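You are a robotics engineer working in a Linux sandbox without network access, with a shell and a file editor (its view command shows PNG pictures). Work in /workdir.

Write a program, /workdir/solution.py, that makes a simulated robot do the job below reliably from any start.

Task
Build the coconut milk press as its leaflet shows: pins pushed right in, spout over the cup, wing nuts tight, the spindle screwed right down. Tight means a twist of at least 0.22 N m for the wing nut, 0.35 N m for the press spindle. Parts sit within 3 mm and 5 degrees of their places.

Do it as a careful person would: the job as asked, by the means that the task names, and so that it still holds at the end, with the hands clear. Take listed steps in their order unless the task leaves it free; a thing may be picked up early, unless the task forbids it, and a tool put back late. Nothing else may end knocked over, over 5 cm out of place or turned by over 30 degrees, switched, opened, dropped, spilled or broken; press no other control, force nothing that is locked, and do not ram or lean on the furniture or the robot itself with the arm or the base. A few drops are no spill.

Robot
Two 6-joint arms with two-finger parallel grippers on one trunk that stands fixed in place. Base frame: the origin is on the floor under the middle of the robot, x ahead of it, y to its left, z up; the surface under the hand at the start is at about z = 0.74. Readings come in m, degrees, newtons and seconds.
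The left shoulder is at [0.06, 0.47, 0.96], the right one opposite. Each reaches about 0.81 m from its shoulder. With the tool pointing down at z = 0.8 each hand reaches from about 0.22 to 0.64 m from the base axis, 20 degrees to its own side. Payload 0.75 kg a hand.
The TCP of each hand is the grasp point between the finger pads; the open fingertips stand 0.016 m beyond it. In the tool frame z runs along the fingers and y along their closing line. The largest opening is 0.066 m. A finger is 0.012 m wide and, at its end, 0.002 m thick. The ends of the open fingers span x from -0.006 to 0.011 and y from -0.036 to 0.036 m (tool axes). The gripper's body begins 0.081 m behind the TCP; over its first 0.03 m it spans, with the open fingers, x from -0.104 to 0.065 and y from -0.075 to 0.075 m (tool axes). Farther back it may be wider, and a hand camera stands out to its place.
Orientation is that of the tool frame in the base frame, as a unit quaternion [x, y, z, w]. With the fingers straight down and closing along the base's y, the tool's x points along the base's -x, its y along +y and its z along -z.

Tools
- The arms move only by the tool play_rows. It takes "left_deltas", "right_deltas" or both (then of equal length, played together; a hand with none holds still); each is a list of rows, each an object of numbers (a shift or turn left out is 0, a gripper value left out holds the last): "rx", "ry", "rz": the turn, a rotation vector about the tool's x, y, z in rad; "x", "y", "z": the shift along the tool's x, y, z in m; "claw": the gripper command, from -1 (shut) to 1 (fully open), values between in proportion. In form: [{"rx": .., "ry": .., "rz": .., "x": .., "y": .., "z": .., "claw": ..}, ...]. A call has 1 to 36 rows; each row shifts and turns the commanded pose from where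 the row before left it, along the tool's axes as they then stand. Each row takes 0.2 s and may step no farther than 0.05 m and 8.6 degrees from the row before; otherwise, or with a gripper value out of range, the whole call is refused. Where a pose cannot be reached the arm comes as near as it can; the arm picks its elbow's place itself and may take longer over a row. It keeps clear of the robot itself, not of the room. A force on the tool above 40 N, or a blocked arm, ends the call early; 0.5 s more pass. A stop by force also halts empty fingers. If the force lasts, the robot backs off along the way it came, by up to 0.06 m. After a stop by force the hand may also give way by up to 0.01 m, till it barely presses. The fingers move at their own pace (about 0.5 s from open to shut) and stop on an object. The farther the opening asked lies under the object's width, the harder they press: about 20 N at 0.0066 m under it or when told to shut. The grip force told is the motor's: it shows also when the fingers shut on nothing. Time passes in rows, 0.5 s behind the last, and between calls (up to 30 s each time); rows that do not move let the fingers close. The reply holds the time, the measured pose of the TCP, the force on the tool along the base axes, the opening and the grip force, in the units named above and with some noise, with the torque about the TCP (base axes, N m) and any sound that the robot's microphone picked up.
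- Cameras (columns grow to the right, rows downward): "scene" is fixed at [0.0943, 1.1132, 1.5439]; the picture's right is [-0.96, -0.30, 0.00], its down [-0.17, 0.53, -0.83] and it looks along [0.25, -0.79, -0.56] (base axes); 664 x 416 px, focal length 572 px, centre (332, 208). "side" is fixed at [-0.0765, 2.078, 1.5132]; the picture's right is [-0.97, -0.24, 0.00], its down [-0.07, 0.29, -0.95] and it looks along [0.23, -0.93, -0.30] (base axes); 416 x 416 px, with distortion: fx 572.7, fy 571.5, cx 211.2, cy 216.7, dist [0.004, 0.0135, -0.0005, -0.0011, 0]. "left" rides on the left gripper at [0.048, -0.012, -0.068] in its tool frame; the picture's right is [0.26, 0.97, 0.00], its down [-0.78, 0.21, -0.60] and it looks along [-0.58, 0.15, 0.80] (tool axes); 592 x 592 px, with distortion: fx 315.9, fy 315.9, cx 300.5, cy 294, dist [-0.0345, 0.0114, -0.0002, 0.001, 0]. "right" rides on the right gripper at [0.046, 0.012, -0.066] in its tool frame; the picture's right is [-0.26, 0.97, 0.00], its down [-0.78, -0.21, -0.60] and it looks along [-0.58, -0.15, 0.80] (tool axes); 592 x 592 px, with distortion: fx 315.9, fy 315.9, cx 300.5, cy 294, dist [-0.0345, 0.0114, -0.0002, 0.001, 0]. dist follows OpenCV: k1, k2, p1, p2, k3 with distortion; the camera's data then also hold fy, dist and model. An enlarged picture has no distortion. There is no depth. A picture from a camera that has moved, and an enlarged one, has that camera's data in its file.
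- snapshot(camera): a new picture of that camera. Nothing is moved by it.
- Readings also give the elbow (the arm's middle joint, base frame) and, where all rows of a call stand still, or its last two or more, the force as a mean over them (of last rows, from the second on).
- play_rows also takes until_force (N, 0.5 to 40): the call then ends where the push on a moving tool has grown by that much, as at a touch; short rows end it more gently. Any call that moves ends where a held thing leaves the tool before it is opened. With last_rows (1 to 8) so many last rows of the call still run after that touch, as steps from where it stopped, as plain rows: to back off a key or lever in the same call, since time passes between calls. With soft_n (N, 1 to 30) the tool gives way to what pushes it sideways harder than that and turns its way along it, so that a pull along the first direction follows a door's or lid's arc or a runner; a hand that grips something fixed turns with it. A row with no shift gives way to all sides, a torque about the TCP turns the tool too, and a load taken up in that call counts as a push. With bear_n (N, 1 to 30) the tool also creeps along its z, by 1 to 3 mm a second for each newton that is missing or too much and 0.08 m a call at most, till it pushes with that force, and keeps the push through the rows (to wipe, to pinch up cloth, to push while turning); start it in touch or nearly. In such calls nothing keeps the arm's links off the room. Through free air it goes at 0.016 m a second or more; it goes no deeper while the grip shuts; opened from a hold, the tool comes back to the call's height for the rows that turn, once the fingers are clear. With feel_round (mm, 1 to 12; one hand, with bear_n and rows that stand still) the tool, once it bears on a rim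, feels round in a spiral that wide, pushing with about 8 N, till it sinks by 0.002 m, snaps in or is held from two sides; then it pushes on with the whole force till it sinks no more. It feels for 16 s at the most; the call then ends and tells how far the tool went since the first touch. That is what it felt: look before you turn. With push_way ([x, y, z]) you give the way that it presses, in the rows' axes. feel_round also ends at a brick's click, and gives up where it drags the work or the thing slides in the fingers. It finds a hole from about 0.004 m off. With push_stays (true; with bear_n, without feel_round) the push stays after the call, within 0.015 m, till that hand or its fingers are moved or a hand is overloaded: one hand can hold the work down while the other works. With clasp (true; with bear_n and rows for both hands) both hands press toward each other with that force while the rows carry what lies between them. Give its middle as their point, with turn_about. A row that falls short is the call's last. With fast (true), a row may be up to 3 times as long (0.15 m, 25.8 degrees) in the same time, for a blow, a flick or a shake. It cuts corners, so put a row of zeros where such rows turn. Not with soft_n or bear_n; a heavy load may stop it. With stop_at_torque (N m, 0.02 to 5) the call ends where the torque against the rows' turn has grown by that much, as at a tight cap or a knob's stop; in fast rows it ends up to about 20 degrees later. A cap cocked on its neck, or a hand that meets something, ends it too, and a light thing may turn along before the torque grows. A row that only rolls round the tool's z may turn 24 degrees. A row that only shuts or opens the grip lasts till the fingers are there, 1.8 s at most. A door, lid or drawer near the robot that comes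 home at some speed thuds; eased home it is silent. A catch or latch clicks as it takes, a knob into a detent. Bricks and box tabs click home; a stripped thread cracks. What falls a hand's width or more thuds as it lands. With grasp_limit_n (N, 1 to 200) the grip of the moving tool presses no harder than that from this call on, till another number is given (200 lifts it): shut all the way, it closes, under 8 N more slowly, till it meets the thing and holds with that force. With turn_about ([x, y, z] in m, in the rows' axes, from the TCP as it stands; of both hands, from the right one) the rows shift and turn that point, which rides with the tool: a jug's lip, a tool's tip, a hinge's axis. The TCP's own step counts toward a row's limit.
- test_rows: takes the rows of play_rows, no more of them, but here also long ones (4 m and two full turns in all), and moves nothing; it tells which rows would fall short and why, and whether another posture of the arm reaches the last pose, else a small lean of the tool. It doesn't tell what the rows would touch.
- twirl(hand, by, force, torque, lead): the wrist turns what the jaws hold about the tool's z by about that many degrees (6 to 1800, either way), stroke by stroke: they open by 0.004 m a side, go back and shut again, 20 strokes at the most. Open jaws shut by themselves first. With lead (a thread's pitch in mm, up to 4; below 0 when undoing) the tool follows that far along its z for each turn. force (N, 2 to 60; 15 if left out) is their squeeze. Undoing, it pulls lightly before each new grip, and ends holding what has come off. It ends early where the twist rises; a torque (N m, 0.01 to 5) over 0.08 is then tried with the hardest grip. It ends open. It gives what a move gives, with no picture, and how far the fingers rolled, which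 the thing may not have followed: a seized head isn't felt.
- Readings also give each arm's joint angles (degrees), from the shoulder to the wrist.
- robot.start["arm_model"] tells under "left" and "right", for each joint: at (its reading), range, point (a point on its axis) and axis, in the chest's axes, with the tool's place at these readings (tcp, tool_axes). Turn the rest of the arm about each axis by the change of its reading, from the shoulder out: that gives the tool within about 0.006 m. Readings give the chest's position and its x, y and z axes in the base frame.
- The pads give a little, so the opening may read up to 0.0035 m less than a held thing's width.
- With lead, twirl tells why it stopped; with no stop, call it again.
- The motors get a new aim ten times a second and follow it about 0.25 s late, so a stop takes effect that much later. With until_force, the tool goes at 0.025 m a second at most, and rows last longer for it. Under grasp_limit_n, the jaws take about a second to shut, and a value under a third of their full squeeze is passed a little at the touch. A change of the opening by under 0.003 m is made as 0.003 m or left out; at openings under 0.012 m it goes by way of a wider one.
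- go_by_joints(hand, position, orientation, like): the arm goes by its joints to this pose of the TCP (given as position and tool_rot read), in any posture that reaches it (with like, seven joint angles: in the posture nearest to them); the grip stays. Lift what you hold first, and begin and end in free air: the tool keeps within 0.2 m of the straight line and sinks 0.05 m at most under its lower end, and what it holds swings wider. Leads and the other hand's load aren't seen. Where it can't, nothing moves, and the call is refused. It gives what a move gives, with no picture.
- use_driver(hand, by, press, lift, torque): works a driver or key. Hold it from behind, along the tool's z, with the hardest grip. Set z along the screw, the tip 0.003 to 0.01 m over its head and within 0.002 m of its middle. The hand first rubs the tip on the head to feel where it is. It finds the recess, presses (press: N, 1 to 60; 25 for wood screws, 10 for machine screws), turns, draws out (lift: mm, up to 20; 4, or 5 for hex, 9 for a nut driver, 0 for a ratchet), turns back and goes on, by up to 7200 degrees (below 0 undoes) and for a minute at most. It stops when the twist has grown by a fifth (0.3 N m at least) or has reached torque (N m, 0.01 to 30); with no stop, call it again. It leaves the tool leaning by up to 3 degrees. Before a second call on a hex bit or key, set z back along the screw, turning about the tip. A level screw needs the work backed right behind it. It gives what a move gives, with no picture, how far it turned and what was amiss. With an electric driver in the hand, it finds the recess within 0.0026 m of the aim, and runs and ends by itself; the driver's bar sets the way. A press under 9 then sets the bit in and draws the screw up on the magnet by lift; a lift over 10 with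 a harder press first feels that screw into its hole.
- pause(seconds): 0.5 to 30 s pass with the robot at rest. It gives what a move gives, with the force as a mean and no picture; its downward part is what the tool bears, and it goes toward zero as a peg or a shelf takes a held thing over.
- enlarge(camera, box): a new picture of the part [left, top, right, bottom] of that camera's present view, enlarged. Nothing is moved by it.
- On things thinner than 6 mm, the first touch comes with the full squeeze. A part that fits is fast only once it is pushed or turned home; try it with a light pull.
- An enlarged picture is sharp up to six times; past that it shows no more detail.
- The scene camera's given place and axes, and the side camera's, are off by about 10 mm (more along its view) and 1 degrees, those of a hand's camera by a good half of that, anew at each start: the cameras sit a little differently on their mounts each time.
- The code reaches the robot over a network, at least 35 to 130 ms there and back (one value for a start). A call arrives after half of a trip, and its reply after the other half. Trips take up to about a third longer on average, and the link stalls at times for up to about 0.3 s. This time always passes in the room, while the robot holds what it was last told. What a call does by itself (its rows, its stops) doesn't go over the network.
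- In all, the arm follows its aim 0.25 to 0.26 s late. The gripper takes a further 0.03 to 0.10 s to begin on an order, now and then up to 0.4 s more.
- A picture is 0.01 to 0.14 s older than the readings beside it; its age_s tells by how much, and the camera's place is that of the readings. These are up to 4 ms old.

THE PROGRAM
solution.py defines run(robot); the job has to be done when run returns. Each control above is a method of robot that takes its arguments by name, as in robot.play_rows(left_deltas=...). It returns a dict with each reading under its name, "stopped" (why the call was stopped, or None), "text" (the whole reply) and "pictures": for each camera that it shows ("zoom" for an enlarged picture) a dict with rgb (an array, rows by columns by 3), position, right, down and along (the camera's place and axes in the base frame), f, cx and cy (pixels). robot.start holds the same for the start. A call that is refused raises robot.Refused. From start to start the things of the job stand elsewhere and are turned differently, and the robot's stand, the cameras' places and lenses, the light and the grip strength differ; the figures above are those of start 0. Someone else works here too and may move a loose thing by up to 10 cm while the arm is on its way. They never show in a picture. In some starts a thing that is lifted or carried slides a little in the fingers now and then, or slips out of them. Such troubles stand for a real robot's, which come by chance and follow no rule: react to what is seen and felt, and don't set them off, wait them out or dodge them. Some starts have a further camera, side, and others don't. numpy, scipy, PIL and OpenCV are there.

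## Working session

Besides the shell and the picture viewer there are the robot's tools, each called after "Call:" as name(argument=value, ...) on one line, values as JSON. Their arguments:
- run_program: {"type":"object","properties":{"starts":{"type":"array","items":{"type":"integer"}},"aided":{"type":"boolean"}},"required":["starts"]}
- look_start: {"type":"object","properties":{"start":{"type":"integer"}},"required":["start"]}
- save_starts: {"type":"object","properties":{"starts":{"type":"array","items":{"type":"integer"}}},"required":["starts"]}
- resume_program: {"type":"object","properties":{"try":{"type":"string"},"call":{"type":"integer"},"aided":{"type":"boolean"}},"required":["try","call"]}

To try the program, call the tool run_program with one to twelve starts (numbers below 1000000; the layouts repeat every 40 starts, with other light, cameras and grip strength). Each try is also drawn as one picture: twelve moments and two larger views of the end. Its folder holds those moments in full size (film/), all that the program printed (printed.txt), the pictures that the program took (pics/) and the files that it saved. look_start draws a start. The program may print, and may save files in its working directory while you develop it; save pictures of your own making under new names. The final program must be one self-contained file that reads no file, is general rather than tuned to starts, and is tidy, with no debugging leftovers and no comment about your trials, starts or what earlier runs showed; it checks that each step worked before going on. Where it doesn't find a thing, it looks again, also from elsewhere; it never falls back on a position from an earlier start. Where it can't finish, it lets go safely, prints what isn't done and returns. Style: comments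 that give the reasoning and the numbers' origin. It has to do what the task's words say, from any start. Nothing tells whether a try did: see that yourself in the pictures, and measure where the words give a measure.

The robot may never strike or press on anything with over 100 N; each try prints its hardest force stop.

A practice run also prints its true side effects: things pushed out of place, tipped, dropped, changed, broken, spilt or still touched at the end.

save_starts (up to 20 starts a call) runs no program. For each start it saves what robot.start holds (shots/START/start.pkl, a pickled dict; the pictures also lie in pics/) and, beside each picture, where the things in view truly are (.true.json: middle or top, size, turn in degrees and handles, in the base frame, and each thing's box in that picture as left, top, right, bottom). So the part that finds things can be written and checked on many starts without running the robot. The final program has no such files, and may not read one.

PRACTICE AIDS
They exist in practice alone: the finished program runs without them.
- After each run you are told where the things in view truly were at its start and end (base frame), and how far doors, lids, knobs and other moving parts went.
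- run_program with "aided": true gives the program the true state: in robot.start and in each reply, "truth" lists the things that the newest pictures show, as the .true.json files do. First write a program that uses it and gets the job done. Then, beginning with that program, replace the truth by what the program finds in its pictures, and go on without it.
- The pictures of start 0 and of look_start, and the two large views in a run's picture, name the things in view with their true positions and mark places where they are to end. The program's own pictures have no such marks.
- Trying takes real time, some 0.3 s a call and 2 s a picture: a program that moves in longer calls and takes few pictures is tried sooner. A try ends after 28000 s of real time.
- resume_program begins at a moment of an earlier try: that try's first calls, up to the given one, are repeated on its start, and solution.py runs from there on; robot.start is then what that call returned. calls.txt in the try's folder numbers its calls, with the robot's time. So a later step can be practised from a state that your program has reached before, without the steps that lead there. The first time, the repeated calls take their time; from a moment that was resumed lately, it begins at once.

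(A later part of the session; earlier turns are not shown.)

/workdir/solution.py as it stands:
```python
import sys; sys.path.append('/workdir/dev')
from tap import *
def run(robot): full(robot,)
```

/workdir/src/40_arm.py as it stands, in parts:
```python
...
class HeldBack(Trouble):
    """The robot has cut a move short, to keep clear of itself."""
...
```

```bash
cd /workdir
grep -h "SHORT" runs/040_*/log.txt | sed 's/SHORT [0-9]* //; s/row [0-9]*: //; s/; short.*//' | sort | uniq -c; grep -c SHORT runs/040_*/log.txt | tr '\n' ' '; echo; n=$(grep -n "checkpoint rightpost" runs/040_start32/log.txt | cut -d: -f1); sed -n "$n,+42p" runs/040_start32/log.txt | cut -c1-150
```

```text
      1    left h (the arm would meet the robot's body
     19    right  (the arm would meet the other arm
      1    right  (the arm would meet the robot's body
runs/040_start32/log.txt:0 runs/040_start33/log.txt:0 runs/040_start34/log.txt:1 runs/040_start35/log.txt:0 runs/040_start36/log.txt:0 runs/040_start37/log.txt:0 runs/040_start38/log.txt:0 runs/040_start39/log.txt:19 runs/040_start65/log.txt:1 runs/040_start70/log.txt:0 
== checkpoint rightpost call 265 t 478
## left pin
left pin plan 2.39 False ('right', array([  0.,   0., -13.]), 14.3, 4, 0, array([ 0.36, -0.14,  0.76])) 86.2s
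   v72 hover 0.75 [ 1.5  -2.42 -2.31 -0.16 -0.18 -0.02]
   width 13.4 of 14.3 [-0.34 -0.    0.45 -0.01  0.01  0.04]
   v73 hold 0.83 share 0.65 [ 0.75  0.68 -0.4   0.3  -0.51 -0.28]
   v74 hold 0.76 share 0.66 [ 0.06  0.01 -0.07  0.15 -0.26  0.09]
  v75 close pin 0.76 [ 362.71 -147.17  757.31] tilt 90
   put down 0.76 [-0.72 -0.23  1.12 -0.78  0.34 -0.01]
left pin plan 1.95 True ('left', array([  0.,   0., -13.]), 14.3, 40, 40, array([0.37, 0.18, 0.77])) 1.6s
   v76 hover 0.78 [ 1.94 -3.02  2.84  0.49  0.08 -0.12]
   width 13.4 of 14.3 [-0.42  0.71  0.11 -0.28  0.13  0.02]
   v77 hold 0.70 share 0.58 [ 0.43 -0.64  0.4  -0.86 -1.42  0.29]
   v78 hold 0.67 share 0.58 [-0.9  -0.06  0.17 -0.51  0.86  0.21]
      v79 left base 0.66 share 0.09 [-0.64 -1.9   0.19 -0.17  0.19 -0.01]
      v79 left pin 0.69 share 0.58 [ 1.05  0.1  -0.08  0.01 -1.31 -0.41]
     doubt 0.65 [-0.85  0.08  0.53]
      v80 right base 0.68 share 0.18 [ 0.17  0.59  0.71 -0.07  0.08  0.2 ]
      v80 right pin 0.80 share 0.64 [-1.48 -0.13  0.37 -0.01  0.71 -0.14]
     doubt 0.31 [ 0.01 -0.69  0.73]
   lined up, doubt 0.31 [38.67 -1.54  0.28 -0.65  0.75  0.5 ]
   brace [-97.68 -57.87  27.97] [ 0.    0.34 -0.94]
   braced [ 2.57  0.87  2.13  0.11 -0.32 -0.01] [ 0.2 -0.5 19.5]
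      F 0 short 28.7 [0.02 0.25] [-7.3  5.3  5.6]
      F 3 short 28.5 [-0.1   0.35] [-3.8  3.   0.8]
      F 5 short 26.0 [ 1.04 -0.06] [-4.9 -1.  -4.8]
   v81 hold 0.71 share 0.56 [ 0.01 -0.09 -0.23  0.26  1.12  0.04]
      F 5 short 23.7 [0.49 0.11] [-5.6 -0.7  1.1]
      F 5 short 23.1 [0.44 0.29] [-7.1  0.3  2.7]
      F 8 short 20.1 [ 1.09 -0.3 ] [-6.8 -2.  -4.1]
      F 8 short 18.3 [ 1.87 -0.25] [-10.    2.4  -1.8]
      F 8 short 15.4 [ 1.91 -0.44] [-9.8  2.1  0.3]
      F 8 short 12.1 [ 1.98 -0.71] [-10.2   2.7   0.9]
      F 8 short 9.5 [ 1.69 -0.42] [-10.5   2.    1.4]
      F 8 short 6.9 [ 1.83 -0.44] [-11.6   2.8   1.4]
      F 8 short 4.4 [ 1.55 -0.57] [-11.1   1.9   1.9]
      F 8 short 3.3 [ 1.49 -0.36] [-11.1   3.7   1.5]
      F 8 short 1.1 [ 1.42 -0.54] [-9.7  2.6  0.4]
      F 11 short -0.2 [ 1.3  -0.37] [-15.8   3.9   2. ]
     doubt 1.50 [0. 0. 1.]
!! 
Trouble: no camera can be brought to look there.
     doubt 1.50 [0. 0. 1.]
```

```bash
cd /workdir; wc -l src/*.py; cat dev/lg; cat dev/devsol.sh; ls runs | tail -12
```

```text
   152 src/00_head.py
   138 src/10_shape.py
   240 src/20_fit.py
   233 src/30_parts.py
   310 src/40_arm.py
   155 src/45_things.py
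   162 src/50_rig.py
   239 src/55_eyes.py
   317 src/60_find.py
   210 src/70_plan.py
   336 src/75_hands.py
   119 src/80_tow.py
   127 src/85_screw.py
   230 src/90_job.py
  2968 total
#!/bin/bash
# lg RUN FROM_PATTERN [TO_PATTERN]: part of a log without the noise
awk -v a="$2" -v b="${3:-ZZZ}" '$0~a{on=1} on&&$0~b{exit} on' /workdir/runs/$1/log.txt | grep -v "^$\|^!! $\|^     doubt${V:+ZZ}\|^      v${V:+ZZ}" | sed 's/np.float64//g; s/array//g; s/  */ /g' | cut -c1-${W:-190}
#!/bin/bash
# usage: devsol.sh "args of full()"
cat > /workdir/solution.py <<F
import sys; sys.path.append('/workdir/dev')
from tap import *
def run(robot): full(robot,$1)
F
038_start0
039_start0
040_start32
040_start33
040_start34
040_start35
040_start36
040_start37
040_start38
040_start39
040_start65
040_start70
```

```bash
cd /workdir; cat src/90_job.py
```

```text
# ---------------------------------------------------------------- the job

# The leaflet's steps in their order; before them the base is brought within reach.
STEPS = ("cup", "left post", "right post", "left pin", "right pin", "pan", "basket", "plunger", "crosshead",
         "left nut", "right nut", "spindle")
PATIENCE = 3 * 3600  # s of real time; well short of the 28000 s at which a run is cut off


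class Stuck(Exception):
    """The job can't be finished."""


class Job:
    def __init__(self, robot):
        self.rig = Rig(robot)
        self.eyes = Eyes(self.rig)
        self.finder = Finder(self.rig, self.eyes)
        self.planner = Planner(self.rig)
        self.hands = Hands(self.rig, self.eyes, self.finder)
        self.done = []
        self.deadline = time.monotonic() + PATIENCE

    def part(self, name):
        """The part that sits in the seat of this name."""
        return next((t for t in self.rig.things if t.seat == name), None)

    def seat(self, name):
        """The leaflet's places, each told from the parts that are there before it."""
        base, side = self.finder.base, 1 if name.startswith("left") else -1
        post = self.part(name.split()[0] + " post")

        def on(thing, x, y, z, turned_by=np.eye(4)):
            return lambda: thing.T @ shift(x * MM, y * MM, z * MM) @ turned_by

        if name == "cup":
            return Seat(name, CUP, on(base, CUP_X, 0, PLATE), [base], 4)
        if name.endswith("post"):
            return Seat(name, POST, on(base, 0, side * POST_Y, PLATE), [base], SOCKET_TOP - PLATE)
        if name.endswith("pin"):
            return Seat(name, PIN, on(base, -SOCKET_X, side * POST_Y, PIN_Z, ALONG_X), [base], 31.2, 24, (0, 0, 31.2), Z, 0.04, force=25)
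        if name == "pan":
            return Seat(name, PAN, on(base, 0, 0, RECESS_Z), [base], 8.7, radius=0.09)
        if name == "basket":
            return Seat(name, BASKET, on(self.part("pan"), 0, 0, PAN_FLOOR), [self.part("pan")], 6.5, radius=0.07)
        if name == "plunger":
            return Seat(name, PLUNGER, on(self.part("basket"), 0, 0, 0), [self.part("basket")], 65, radius=0.06)
        if name == "crosshead":
            posts = [self.part("left post"), self.part("right post")]

            def across():
                left, right = (carry(p.T, (SHOULDER_Z + 20) * MM * Z) for p in posts)
                return frame(base.T[:3, 2], left - right, (left + right) / 2) @ shift(z=-20 * MM)

            return Seat(name, CROSSHEAD, across, posts, STUD_TOP - SHOULDER_Z, radius=0.105, wriggle=3.5)
        crosshead = self.part("crosshead")
        # A nut slides 3.5 mm onto its stud before the thread begins, the spindle 27 mm into its boss.
        if name.endswith("nut"):
            return Seat(name, NUT, on(post, 0, 0, STUD_TOP - 3.5), [post, crosshead], 3.5, 24, radius=0.035, wriggle=2.5, travel=8.5)
        return Seat(name, SPINDLE, on(crosshead, 0, 0, -1), [crosshead], 27, 24, travel=13.4)

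    def put_aside(self, arm, T):
        """Put the held part down at the pose T, and see how it has come to lie."""
        thing = arm.held
        self.hands.put_down(arm, T)
        self.rig.things.remove(thing)
        try:
            fit = self.finder.close_up(thing.kind, thing.T)
        finally:
            self.rig.things.append(thing)
        print('   put down %.2f' % fit.merit, change(thing.T, fit.T) / np.repeat([MM, DEG], 3))
        if fit.merit < LIKELY:
            raise Lost(thing)
        thing.T = fit.T

    def tow(self):
        tower = Tower(self.rig, self.hands, self.planner)
        for _ in range(7):
            if arm := self.holder():
                self.put_aside(arm, self.planner.aside(arm))
            arm, bite, poses, near = tower.choose()
            print('tow', tower.awkwardness(self.finder.base.T), arm and (arm.name, bite.centre, poses[-1][:2, 3], tower.awkwardness(poses[-1]), [t.name for t in near]))
            if not arm:
                return
            if near:
                plan = tower.clearing(near[0], poses)
                if not plan.arm:
                    tower.fixed.append(near[0])
                    continue
                self.hands.take(plan)
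                self.put_aside(plan.arm, plan.end)
            else:
                tower.pull(arm, bite, poses)
                self.finder.relocate(arm)

    def holder(self):
        return next((arm for arm in self.rig.arms if arm.held), None)

    def fetch(self, seat):
        """Get a part for a seat into a hand that can put it in. Gives the arm and the part's pose there."""
        planner = self.planner
        for _ in range(4):
            if arm := self.holder():
                end = planner.onward(arm, planner.target(arm.held, seat)) if arm.held.kind is seat.kind else None
                if end is not None and not arm.bite.rough and arm.bite.penalty < 1.5:
                    return arm, end
                self.put_aside(arm, planner.aside(arm))
            if all(t.seat for t in self.finder.found(seat.kind)):
                self.finder.find([seat.kind])
            loose = [t for t in self.finder.found(seat.kind) if not t.seat]
            if not loose:
                raise Stuck(f"no loose {seat.kind.name} is to be seen")
            # One that went in only part of the way comes first.
            out = -seat.inward * (seat.depth + 0.014) * (seat.kind not in (PIN, *THREADS))
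            again = [planner.move(Spot(self.rig, t, t.T @ t.kind.symmetries, out), planner.target(t, seat)) for t in loose if t.anchor]
            t0 = time.time()
            plan, final = (again[0], True) if again and again[0].arm else planner.toward(seat, loose)
            print(seat.name, 'plan %.2f' % plan.cost, final, plan.arm and (plan.arm.name, plan.bite.centre / MM, plan.bite.width, round(angle(plan.start[:3, :3] @ plan.bite.G[:3, 2], -Z) / DEG), round(angle(plan.end[:3, :3] @ plan.bite.G[:3, 2], -Z) / DEG), plan.end[:3, 3]), '%.1fs' % (time.time() - t0))
            if not plan.arm:  # perhaps it lies otherwise than it seemed
                raise Lost(loose[0])
            self.hands.take(plan)
            if final:
                return plan.arm, plan.end
            plan.arm.held.detours += 1
            self.put_aside(plan.arm, plan.end)
        raise Trouble(f"the {seat.kind.name} doesn't come to lie within reach")

    def sits(self, name):
        """Whether a part is within the job's 3 mm and 5 degrees of its place; a pin has to be right in."""
        thing, seat = self.part(name), self.seat(name)
        off, turned_by = self.hands.inspect(thing, seat)
        return off < 2.8 and turned_by < 4.5 and (thing.kind is not PIN or seat.short(thing) < 1.3 * MM)

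    def square_up(self):
        """Each measurement leaves some of the arm's error in the things. So start from how they must
        be: the base flat on the table, and the parts that guide others in the middle of their play."""
        base = self.finder.base
        base.T = pose(rot(heading(base.T[:3, 0]) * Z), (*base.T[:2, 3], TABLE))
        for name in self.done:
            thing, seat = self.part(name), self.seat(name)
            thing.attach(base)
            if thing.kind in (POST, PAN, BASKET, CROSSHEAD):
                thing.T = seat.place() @ seat.variant(thing.T)

    def step(self, name):
        self.square_up()
        seat = self.seat(name)
        if not self.part(name):
            arm, end = self.fetch(seat)
            thing = arm.held
            self.hands.fit(arm, seat, end)
            thing.seat = name
            self.hands.leave(arm, self.finder.base)
        thing = self.part(name)
        tight = not seat.travel or Fork(self.hands, thing, seat).drive()
        if not (tight and (self.sits(name) or self.sits(name))):  # a second look, before it is taken again
            if not (seat.travel and seat.entered(thing, seat.depth + 3 * MM)):  # well on its thread, it is just driven again
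                thing.seat = None
            raise Trouble(f"the {thing.name} doesn't sit right")
        self.done.append(name)

    def recover(self, trouble):
        """Get the hands free, and find out where things are now."""
        lost = [trouble.thing] if isinstance(trouble, Lost) else []
        for arm in self.rig.arms:
            if arm.held and arm.width < 0.8 * MM:  # the fingers have shut on nothing
                lost.append(arm.held)
                arm.held.attach(None)
                arm.held = None
            elif arm.tried:  # next time, holds unlike this one come first
                for bite in arm.tried[0].bites:
                    bite.penalty += (0.3 if lost else 0.8) * (norm(change(bite.G, arm.tried[1].G)[3:]) < 25 * DEG)
            arm.tried = arm.held and arm.tried
            self.hands.back_off(arm)
        for thing in lost:
            self.finder.find_again(thing)
        if arm := self.holder():
            try:
                self.hands.check_hold(arm)
            except Trouble:
                self.put_aside(arm, self.planner.aside(arm))

    def insist(self, action, *arguments, tries=9):
        """Try something till it works, recovering after each mishap."""
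        trouble = None
        for _ in range(tries):
            if time.monotonic() > self.deadline:
                raise Stuck("time is up")
            try:
                if trouble:
                    self.recover(trouble)
                return action(*arguments)
            except (Trouble, ValueError) as caught:  # a picture with too little in it can upset a fit
                trouble = caught
                print('!!', __import__('traceback').format_exc(limit=-3) if not isinstance(caught, Trouble) else '')
                print(f"Trouble: {trouble}.")
        raise Stuck(trouble)

    def build(self):
        self.insist(self.finder.survey, tries=3)
        with contextlib.suppress(Stuck):  # the arms may reach the base where it is, if awkwardly
            self.insist(self.tow, tries=4)
        for name in STEPS:
            self.insist(self.step, name)

    def clear_hands(self):
        """Put down what is still held, and take both arms out of the way."""
        for arm in self.rig.arms:
            with contextlib.suppress(Trouble):
                self.hands.back_off(arm)
                if arm.held:
                    self.hands.put_down(arm, self.planner.aside(arm))
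            with contextlib.suppress(Trouble):
                self.rig.park(arm)


def finish(job):
    try:
        job.build()
    except Stuck as reason:
        print(f"Giving up: {reason}.")
    finally:
        job.clear_hands()
    undone = [name for name in STEPS if name not in job.done]
    print(f"Not done: {', '.join(undone)}." if undone else "The press is built.")


def run(robot):
    finish(Job(robot))
```

```bash
cd /workdir; cat src/50_rig.py src/55_eyes.py
```

```text
# ---------------------------------------------------------------- both arms in the room

MARGIN = 0.025  # room kept on the way; the arm cuts corners by less than that


class Rig:
    """Both arms, the things that they know of, and safe ways between those."""

    def __init__(self, robot):
        self.robot = robot
        self.arms = [Arm(self, name) for name in HANDS]
        self.things = [obstacle("robot's platform", -500, 175, -800, 800, 0, 840)]

    def call(self, method, **arguments):
        try:
            reply = getattr(self.robot, method)(**arguments)
        except self.robot.Refused as refusal:
            raise Trouble(f"{method} was refused: {refusal}") from None
        if method != "enlarge":
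            for arm in self.arms:
                arm.read(reply)
        return reply

    def other(self, arm):
        return self.arms[arm is self.arms[0]]

    def standing(self, skip=()):
        return [t for t in self.things if t not in skip and t.anchor not in self.arms]

    def top(self, points, inset=0.0):
        """Height of the level top under each point: the table's, a board's or the base plate's."""
        points = np.asarray(points)
        heights = np.full(points.shape[:-1], TABLE)
        for thing in self.things:
            if thing.kind in TOPS:
                low, high, height = TOPS[thing.kind]
                local = carry(inv(thing.T), points)[..., :2]
                heights[((local > low + inset) & (local < high - inset)).all(-1)] = TABLE + height
        return heights

    def room(self, balls, skip=(), arm=None):
        """The least gap, 40 mm at most, that each set of balls leaves to the table, to the standing
        things and, if an arm is named, to that arm."""
        centres, radii = balls[..., :3].reshape(-1, 3), balls[..., 3].ravel()
        gap = np.minimum(centres[:, 2] - TABLE, radii + 0.04)
        for thing in self.standing(skip):
            T = thing.T
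            corners = carry(T, thing.shape.corners)
            near = np.flatnonzero(centres[:, 2] - gap < corners[:, 2].max())
            outside = np.maximum(corners.min(0) - centres[near], centres[near] - corners.max(0)).max(1)
            near = near[outside < gap[near]]
            if len(near):
                gap[near] = np.minimum(gap[near], thing.shape.gap((centres[near] - T[:3, 3]) @ T[:3, :3]))
        least = (gap - radii).reshape(balls.shape[:-1]).min(-1)
        # The robot keeps its arms farther apart than they need to be.
        return np.minimum(least, self.apart(balls, arm.balls()) - 0.015) if arm else least

    def apart(self, balls, others):
        """The least gap between each set of balls and some others; small ones count as 8 mm in radius."""
        others = others.reshape(-1, 4)
        others = others[(others[:, 3] > 0.008) | (np.arange(len(others)) % 6 == 0)]
        gap = (cdist(balls[..., :3].reshape(-1, 3), others[:, :3]) - np.maximum(others[:, 3], 0.008)).min(1)
        return (gap.reshape(balls.shape[:-1]) - balls[..., 3]).min(-1)

    def make_room(self, arm, q):
        """Park the other arm if this one is to work near it, in any of these postures. The robot keeps
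        the arms' commands apart, and those lead a pushing arm by up to 70 mm."""
        if np.min(self.apart(arm.balls(q), self.other(arm).balls())) < 0.07:
            self.park(self.other(arm))

    def way_out(self, arm, q):
        """Readings along a straight way from a cramped posture into the open: the way with most room."""
        T = arm.chain(q).T
        ways = [Z, -T[:3, 2], unit(Z - T[:3, 2])] + [unit(level(a) + up * Z) for a in np.arange(12) * np.pi / 6 for up in (0.1, 1)]
        far = np.arange(0, 0.2, 0.008)
        paths = arm.posture([[moved(T, way * f) for f in far] for way in ways])
        reached = np.isfinite(strain(paths)) & (np.abs(paths - q).max(-1) < 90 * DEG)
        room = np.where(reached, self.room(arm.balls(np.nan_to_num(paths)), arm=self.other(arm)), -1)
        worth = np.minimum.accumulate(room + 0.003 * (far < 0.01), 1) + 0.5 * np.minimum(room, MARGIN) - 0.02 * far
        way, steps = np.unravel_index(worth.argmax(), worth.shape)
        return paths[way, :steps + 1]

    def route(self, arm, goal, margin=MARGIN, start=None):
        """Corners of a way, straight in the joints, on which the arm keeps a margin."""
        if not np.isfinite(goal).all():
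            return None
        start, other = arm.q if start is None else start, self.other(arm)
        ends = arm.chain(np.array([start, goal])).T[:, :3, 3]
        end_room = self.room(arm.balls(np.array([start, goal])), arm=other)
        if end_room[1] < 0:
            return None

        def raised(q):
            """Fifteen stops near a posture: above it, nearer the shoulder, and back along the tool."""
            T = arm.chain(q).T
            inward = unit((arm.shoulder - T[:3, 3]) * [1, 1, 0])
            ways = [up * Z + back * inward for up in (0.04, 0.09, 0.15, 0.24) for back in (0, 0.05, 0.12)]
            return arm.posture([moved(T, way) for way in ways + [-back * T[:3, 2] for back in (0.04, 0.08, 0.13)]])

        stops = np.vstack([start, goal, raised(start), raised(goal), raised((start + goal) / 2), self.rest(arm)])
        good = np.flatnonzero(np.isfinite(strain(stops[2:]))) + 2
        firsts, lasts = good[good < 17], good[(good >= 17) & (good < 32)]
        ways = [(0, 1)] + [(0, i, 1) for i in good] + [(0, i, j, 1) for i in good for j in good if i < 17 <= j or j < 32 <= i and j >= 17]
        ways += [(0, i, len(stops) - 1, j, 1) for i in firsts for j in lasts]

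        @functools.cache
        def length(i, j):
            return np.abs((stops[i] - stops[j]) * [0.5, 0.5, 0.4, 0.2, 0.2, 0.12]).sum() + 0.05

        @functools.cache
        def free(i, j):
            path = np.linspace(stops[i], stops[j], int(length(i, j) / 0.025) + 2)
            far = norm(arm.chain(path).T[:, None, :3, 3] - ends, axis=2)
            # The margin tapers off toward ends that lie nearer than that to something.
            need = np.minimum(margin, (end_room - 2 * MM + 0.15 * far).min(1))
            return np.isfinite(strain(path[1:-1])[far[1:-1, 0] > 0.05]).all() and (self.room(arm.balls(path), arm=other) >= need).all()

        for way in sorted(ways, key=lambda way: sum(map(length, way, way[1:]))):
            if all(map(free, way, way[1:])):
                return stops[list(way)]
        return None

    def rest(self, arm):
        """The posture in which an arm is out of the other's way: high up on its own side."""
        return arm.posture(frame(-Z + 0.3 * X, Y, (0.33, 0.47 * arm.side, 1.1)))

    def travel(self, arm, goal, make_way=True):
        if make_way:
            self.make_room(arm, goal)
        try:
            self.cross_over(arm, goal, make_way)
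        except HeldBack:
            if make_way:
                self.park(self.other(arm))
            self.cross_over(arm, goal, False, 2 * MARGIN)

    def cross_over(self, arm, goal, make_way, margin=MARGIN):
        if arm.adrift:
            arm.take_aim()
        corners, step, first, last = self.route(arm, goal, margin), 0.035, [], []
        if corners is None and make_way:
            self.park(self.other(arm))
            corners = self.route(arm, goal)
        if corners is None and self.room(arm.balls(goal), arm=self.other(arm)) > 0:
            first, last = self.way_out(arm, arm.q), self.way_out(arm, goal)[::-1]
            corners = self.route(arm, last[0], start=first[-1])
            if corners is None:  # slower, it cuts corners less
                corners, step = self.route(arm, last[0], MARGIN / 3, first[-1]), 0.012
        if corners is None:
            raise Trouble(f"the {arm.name} arm has no free way")
        if len(first) > 1:
            arm.run(first, step=0.008)
        arm.run(*(np.linspace(a, b, 30) for a, b in zip(corners, corners[1:])), step=step)
        if len(last) > 1:
            arm.settle(arm.chain(last[0]).T, within=2 * MM, tries=2)
            arm.run(last, step=0.008)

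    def park(self, arm):
        if np.abs(arm.q - self.rest(arm)).max() > 5 * DEG:
            self.travel(arm, self.rest(arm), make_way=False)


# ---------------------------------------------------------------- looking and measuring

SIGHT = unit([-0.24, 0, 0.97])  # the middle of what a hand's camera sees beside its fingers (tool axes)


class Eyes:
    """Aims the hand cameras, calibrates the arms by them, and measures where things are."""

    def __init__(self, rig):
        self.rig = rig
        self.sightings = []  # (arm, readings, pose in the camera, covariance, spell), of the base
        self.drawn = []
        self.spell = 0       # counts the places where the base has stood

    def look(self, arm, point=None, radius=0.0):
        """An undistorted picture of the ball round a point, or of the camera's whole view."""
        whole = View(arm.lens, arm.T @ arm.mount)
        size = whole.limit[0] + 1
        middle, side = np.full(2, size / 2), size
        if point is not None:
            middle, depth = whole.project(point)
            side = np.clip(2 * radius * whole.f * norm(point - whole.eye) / depth ** 2, size / 6, size)
        corner = np.clip(middle - side / 2, 0, size - side)
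        reply = self.rig.call("enlarge", camera=arm.name, box=[int(v) for v in (*corner, *(corner + side))])
        picture = reply["pictures"]["zoom"]
        # The arm may have crept on since its last reading; the picture tells where it is now.
        q = joints_for(arm.shoulder, told_place(picture) @ inv(arm.told_mount))
        if np.abs(q - arm.q).max() < 2 * DEG:
            arm.q = q
        view = View(picture, arm.T @ arm.mount)
        view.arm, view.q = arm, arm.q
        view.blinds = arm.blinds()[:1] + self.rig.other(arm).blinds()
        return view

    def blinds(self, thing):
        """The things that may hide this one."""
        return [(t.shape, t.T, -0.3 * MM) for t in self.rig.things if t is not thing and t.kind.balls is not None]

    def unhidden(self, arm, q, things, point, radius):
        """The least share of each thing's edges near the point that the camera would see."""
        view = View(arm.lens, arm.chain(q).T @ arm.mount)
        view.blinds = arm.blinds(q)[:1] + self.rig.other(arm).blinds()
        shares = []
        for thing in things:
            points, seen = thing.shape.edges_from(carry(inv(thing.T), view.eye))
            points = carry(thing.T, points[seen])
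            points = points[norm(points - point, axis=1) < radius][::3]
            shares.append(view.sees(points, blinds=self.blinds(thing)).sum() / (len(points) + 1))
        return min(shares, default=1.0)

    def watch(self, arms, point, radius, distance, slope, things=(), dislike=None):
        """Take a picture of the ball round a point, from about this distance and slope (degrees
        over the table), with whichever arm does that best. dislike(arm, postures, directions
        toward the camera) adds to the cost of the viewpoints."""
        rig, options = self.rig, []
        slopes, headings, fars = np.array(list(itertools.product(
            np.arange(15, 90, 12) * DEG, np.arange(0, 360, 15) * DEG, (0.8, 1, 1.3, 1.7, 2.2)))).T
        toward = np.column_stack([np.cos(slopes) * np.cos(headings), np.cos(slopes) * np.sin(headings), np.sin(slopes)])
        rolls = spin(np.arange(8) * np.pi / 4, 0, 1) @ frame(SIGHT, Y)[:3, :3].T
        R = (spin(headings, 0, 1) @ spin(-np.pi / 2 - slopes, 2, 0))[:, None] @ rolls
        for arm in arms:
            T = np.tile(np.eye(4), R.shape[:2] + (1, 1))
            T[..., :3, :3] = R
            T[..., :3, 3] = (point + toward * (distance * fars)[:, None])[:, None] - R @ arm.mount[:3, 3]
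            q = arm.posture(T)
            cost = (0.4 * strain(q) + np.nan_to_num(np.abs(q - arm.q) @ [0.3, 0.3, 0.2, 0.15, 0.15, 0.1])
                    + (1.5 * np.abs(np.log(fars)) + ((slopes / DEG - slope) / 30) ** 2)[:, None])
            if dislike:
                cost = cost + np.nan_to_num(dislike(arm, q, toward[:, None]))
            # A first sieve: the fingertips, the rail's ends and the case on the gripper's back.
            outposts = np.array([[0, 0, 0, 15], [0, 70, -94, 15], [0, -70, -94, 15], [-78, 0, -127, 31]]) * MM
            cost[rig.room(placed(T, outposts), arm=rig.other(arm)) < MARGIN] = np.inf
            best = np.arange(len(q)), cost.argmin(1)  # one roll for each place of the camera
            q, cost = q[best], cost[best]
            order = [i for i in np.argsort(cost)[:100] if np.isfinite(cost[i])]
            if order:
                clear = rig.room(arm.balls(q[order]), arm=rig.other(arm)) > MARGIN
                options += [(cost[i], arm, q[i]) for i, ok in zip(order, clear) if ok]
            eye = (arm.T @ arm.mount)[:3, 3]
            if angle(point - eye, arm.T[:3, :3] @ SIGHT) + np.arctan2(radius, norm(point - eye)) < 22 * DEG:
                # It may as well stay where it is.
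                cost = 1.5 * abs(np.log(norm(point - eye) / distance)) + ((90 - angle(eye - point, Z) / DEG - slope) / 30) ** 2
                options.append((cost - 0.3 + (dislike(arm, arm.q, unit(eye - point)) if dislike else 0), arm, None))
        rated = []
        for cost, arm, q in sorted(options, key=lambda o: o[0])[:60]:
            if len(rated) >= 3 and cost > sorted(r[0] for r in rated)[0]:
                break
            rated.append((cost + 5 * (1 - self.unhidden(arm, q, things, point, radius)), arm, q))
        for _, arm, q in sorted(rated, key=lambda r: r[0])[:6]:
            if q is None or rig.route(arm, q) is not None:
                with contextlib.suppress(HeldBack):
                    if q is not None:
                        rig.travel(arm, q, make_way=False)
                    return self.look(arm, point, radius)
        raise Trouble("no camera can be brought to look there")

    def find_mount(self, arm):
        """The camera sits differently on its mount each time; the fingers in its picture tell how."""
        arm.grip(WIDEST)
        view = self.look(arm)
        view.C, view.blinds = arm.mount, []
        prior, fingers = Fit(np.eye(4), spread(6, 0.6)), fingers_shape(arm.opening)
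        fit = refine(view, fingers, locate(view, fingers, [prior], tries=150, keep=6).T, prior, reach=8)
        if fit.score > 0.5:
            arm.mount = inv(fit.T) @ arm.mount
        arm.first_mount = arm.mount

    def sighted(self, view, fit):
        """Note where the base shows in a view, and fit the arms' errors to all such notes."""
        eye = lever(carry(fit.T, BASE.shape.middle) - view.eye)
        cov = fit.cov + eye @ spread(0.4, 0.15) @ eye.T  # what the arm's model leaves unexplained
        self.sightings.append((view.arm, view.q, inv(view.C) @ fit.T, cov, self.spell))
        return self.calibrate()

    def calibrate(self):
        """Least squares for each arm's joint offsets, sag and camera mount, and for the places of the
        base, which lies flat on the table. Gives its last place and how ill the last note fits."""
        arms, middle = self.rig.arms, BASE.shape.middle
        # Spreads before any picture: offsets, sag for each N m, the mount after find_mount.
        spreads = np.r_[np.array([1.5, 1.5, 1.5, 3, 3, 3]) * DEG, np.array([1e-3, 0.1, 0.1, 1e-3, 0.5, 1e-3]) * DEG,
                        [0.4 * MM] * 3, [0.2 * DEG] * 3]
        spreads = np.r_[spreads, spreads, np.full(3 * (self.spell + 1), 10.0)]
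        x, places = np.zeros(len(spreads)), {}
        for _ in range(7):
            for arm, own in zip(arms, x[:36].reshape(2, 18)):
                arm.offsets, arm.sag, arm.mount = own[:6], own[6:12], arm.first_mount @ pose(rot(own[15:]), own[12:15])
            information, pull = np.diag(spreads ** -2.0), -x / spreads ** 2
            for arm, q, seen, cov, spell in self.sightings:
                chain = arm.chain(q)
                C = chain.T @ arm.mount
                T = C @ seen
                if spell not in places:
                    places[spell] = pose(rot(heading(T[:3, 0]) * Z), (*T[:2, 3], TABLE))
                miss = change(T, places[spell], middle)
                J, i, j = np.zeros((6, len(x))), 18 * arms.index(arm), 36 + 3 * spell
                joints = chain.jacobian(carry(T, middle))
                J[:, i:i + 18] = np.hstack([joints, joints * chain.load(),
                                            lever(carry(T, middle) - C[:3, 3]) @ np.kron(np.eye(2), C[:3, :3])])
                J[[0, 1, 5], [j, j + 1, j + 2]] = -1
                weight = np.linalg.inv(cov)
                misfit = miss @ weight @ miss
                weight /= 1 + misfit / 30 * (_ > 2)  # a wrong note must not bend the rest
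                information += J.T @ weight @ J
                pull += J.T @ weight @ miss
            step = np.linalg.solve(information, pull)
            x[:36] += step[:36]
            for spell, T in places.items():
                dx, dy, yaw = step[36 + 3 * spell:][:3]
                places[spell] = nudged(T, np.array([dx, dy, 0, 0, 0, yaw]), carry(T, middle))
        self.doubt = np.linalg.inv(information)
        return places[self.spell], misfit

    def camera_doubt(self, view):
        """Covariance of a view's pose, about its eye, as far as the calibration has got."""
        arm, chain = view.arm, view.arm.chain(view.q)
        joints, i = chain.jacobian(view.eye), 18 * self.rig.arms.index(arm)
        J = np.hstack([joints, joints * chain.load(), np.kron(np.eye(2), view.C[:3, :3])])
        return J @ self.doubt[i:i + 18, i:i + 18] @ J.T + spread(0.7, 0.2)


class Gauge:
    """A Kalman filter for the poses of a few things near a point, fed with pictures.

    The working arm is taken as exact, so that what is left of its error goes into the poses of the
    things that it is to reach. Each picture adds its camera's pose as a further unknown.
    """

    def __init__(self, eyes, arm, point, doubts, watched=None):
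        """doubts gives a covariance for each thing, relative to its anchor; anchors come first.
        Those that aren't watched only follow the others."""
        self.eyes, self.arm, self.point, self.things = eyes, arm, point, list(doubts)
        self.scores = {thing: 0.0 for thing in watched or doubts}
        inherits = np.eye(len(doubts))
        for i, thing in enumerate(doubts):
            while isinstance(thing := thing.anchor, Thing):
                inherits[i] += [t is thing for t in doubts]
        A = np.kron(inherits, np.eye(6)) @ block_diag(*(lever(point - thing.middle) for thing in doubts))
        self.first = self.P = A @ block_diag(*doubts.values()) @ A.T

    def take(self, view, pair):
        """Take in a view that was aimed at a pair of things. Of the others, a sliver doesn't count."""
        to_point = lever(self.point - view.eye)
        camera = spread(0.3, 0.08) if view.arm is self.arm else spread(2, 0.4)
        P = block_diag(self.P, to_point @ camera @ to_point.T)
        for i, thing in enumerate(self.things):
            if thing not in self.scores:
                continue
            H = np.kron(np.eye(len(self.things) + 1)[i] - np.eye(len(self.things) + 1)[-1], np.eye(6))
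            H = lever(thing.middle - self.point) @ H
            prior = Fit(thing.T, H @ P @ H.T)
            fit = locate(view, thing.shape, [prior], self.eyes.blinds(thing), tries=60)
            if fit.score < 0.55 * thing.kind.clarity:  # it may have moved since the last picture
                own = np.zeros_like(P)
                own[6 * i:6 * i + 6, 6 * i:6 * i + 6] = self.first[6 * i:6 * i + 6, 6 * i:6 * i + 6] * 2
                wider = Fit(thing.T, H @ (P + own) @ H.T)
                other = locate(view, thing.shape, [wider], self.eyes.blinds(thing), tries=120, keep=5)
                if other.score > max(fit.score + 0.1, 0.55 * thing.kind.clarity):
                    P, prior, fit = P + own, wider, other
            score = fit.score / thing.kind.clarity
            print('      v%d %s %s %.2f share %.2f' % (view.n, view.arm.name, thing.name, score, fit.share), change(prior.T, fit.T, thing.shape.middle) / np.repeat([MM, DEG], 3))
            self.eyes.drawn.append((view, thing.shape, inv(view.C) @ fit.T))
            if score < 0.45 or thing not in pair and fit.share < 0.2:
                continue
            self.scores[thing] = max(self.scores[thing], score)
            # The shapes are true to about 0.15 mm, which blurs above all the distance got from them.
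            sight = (thing.middle - view.eye) * (0.003 + 0.15 * MM / thing.shape.size)
            floor = spread(0.1, 0.1) + block_diag(np.outer(sight, sight), np.zeros((3, 3)))
            firm, firmer = np.linalg.inv(prior.cov), np.linalg.inv(fit.cov)
            soften = np.linalg.inv(np.eye(6) + (firmer - firm) @ floor)
            cov = np.linalg.inv(firm + soften @ (firmer - firm))
            gain = P @ H.T @ firm
            steps = (gain @ cov @ soften @ firmer @ change(prior.T, fit.T, thing.shape.middle)).reshape(-1, 6)
            P = P + gain @ (cov - prior.cov) @ gain.T
            for other, T in zip(self.things, [nudged(t.T, step, self.point) for t, step in zip(self.things, steps)]):
                other.T = T
            view.C = nudged(view.C, steps[-1], self.point)
        self.P = P[:-6, :-6]

    def doubt(self, a, b, way):
        """The largest standard deviation of a's place against b's, and its direction. Along the
        direction 'way' it counts half."""
        H = np.kron([(t is a) - (t is b) for t in self.things], np.eye(6))[:3]
        H = (np.eye(3) - 0.5 * np.outer(way, way)) @ H
        values, vectors = np.linalg.eigh(H @ self.P @ H.T)
        return np.sqrt(values[-1]), vectors[:, -1]

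    def narrow(self, a, b, way, radius, enough, arms):
        """Take pictures across the direction of most doubt till a's place against b's is known."""
        for _ in range(3):
            doubt, direction = self.doubt(a, b, way)
            print('     doubt %.2f' % (doubt / MM), direction)
            if doubt < enough:
                break
            view = self.eyes.watch(arms, self.point, radius, 0.22 + radius, 35, (a, b),
                                   lambda arm, q, toward: 4 * (toward @ direction) ** 2 + 3 * np.maximum(toward @ way + 0.2, 0))
            self.take(view, (a, b))
        return self.doubt(a, b, way)[0]
```

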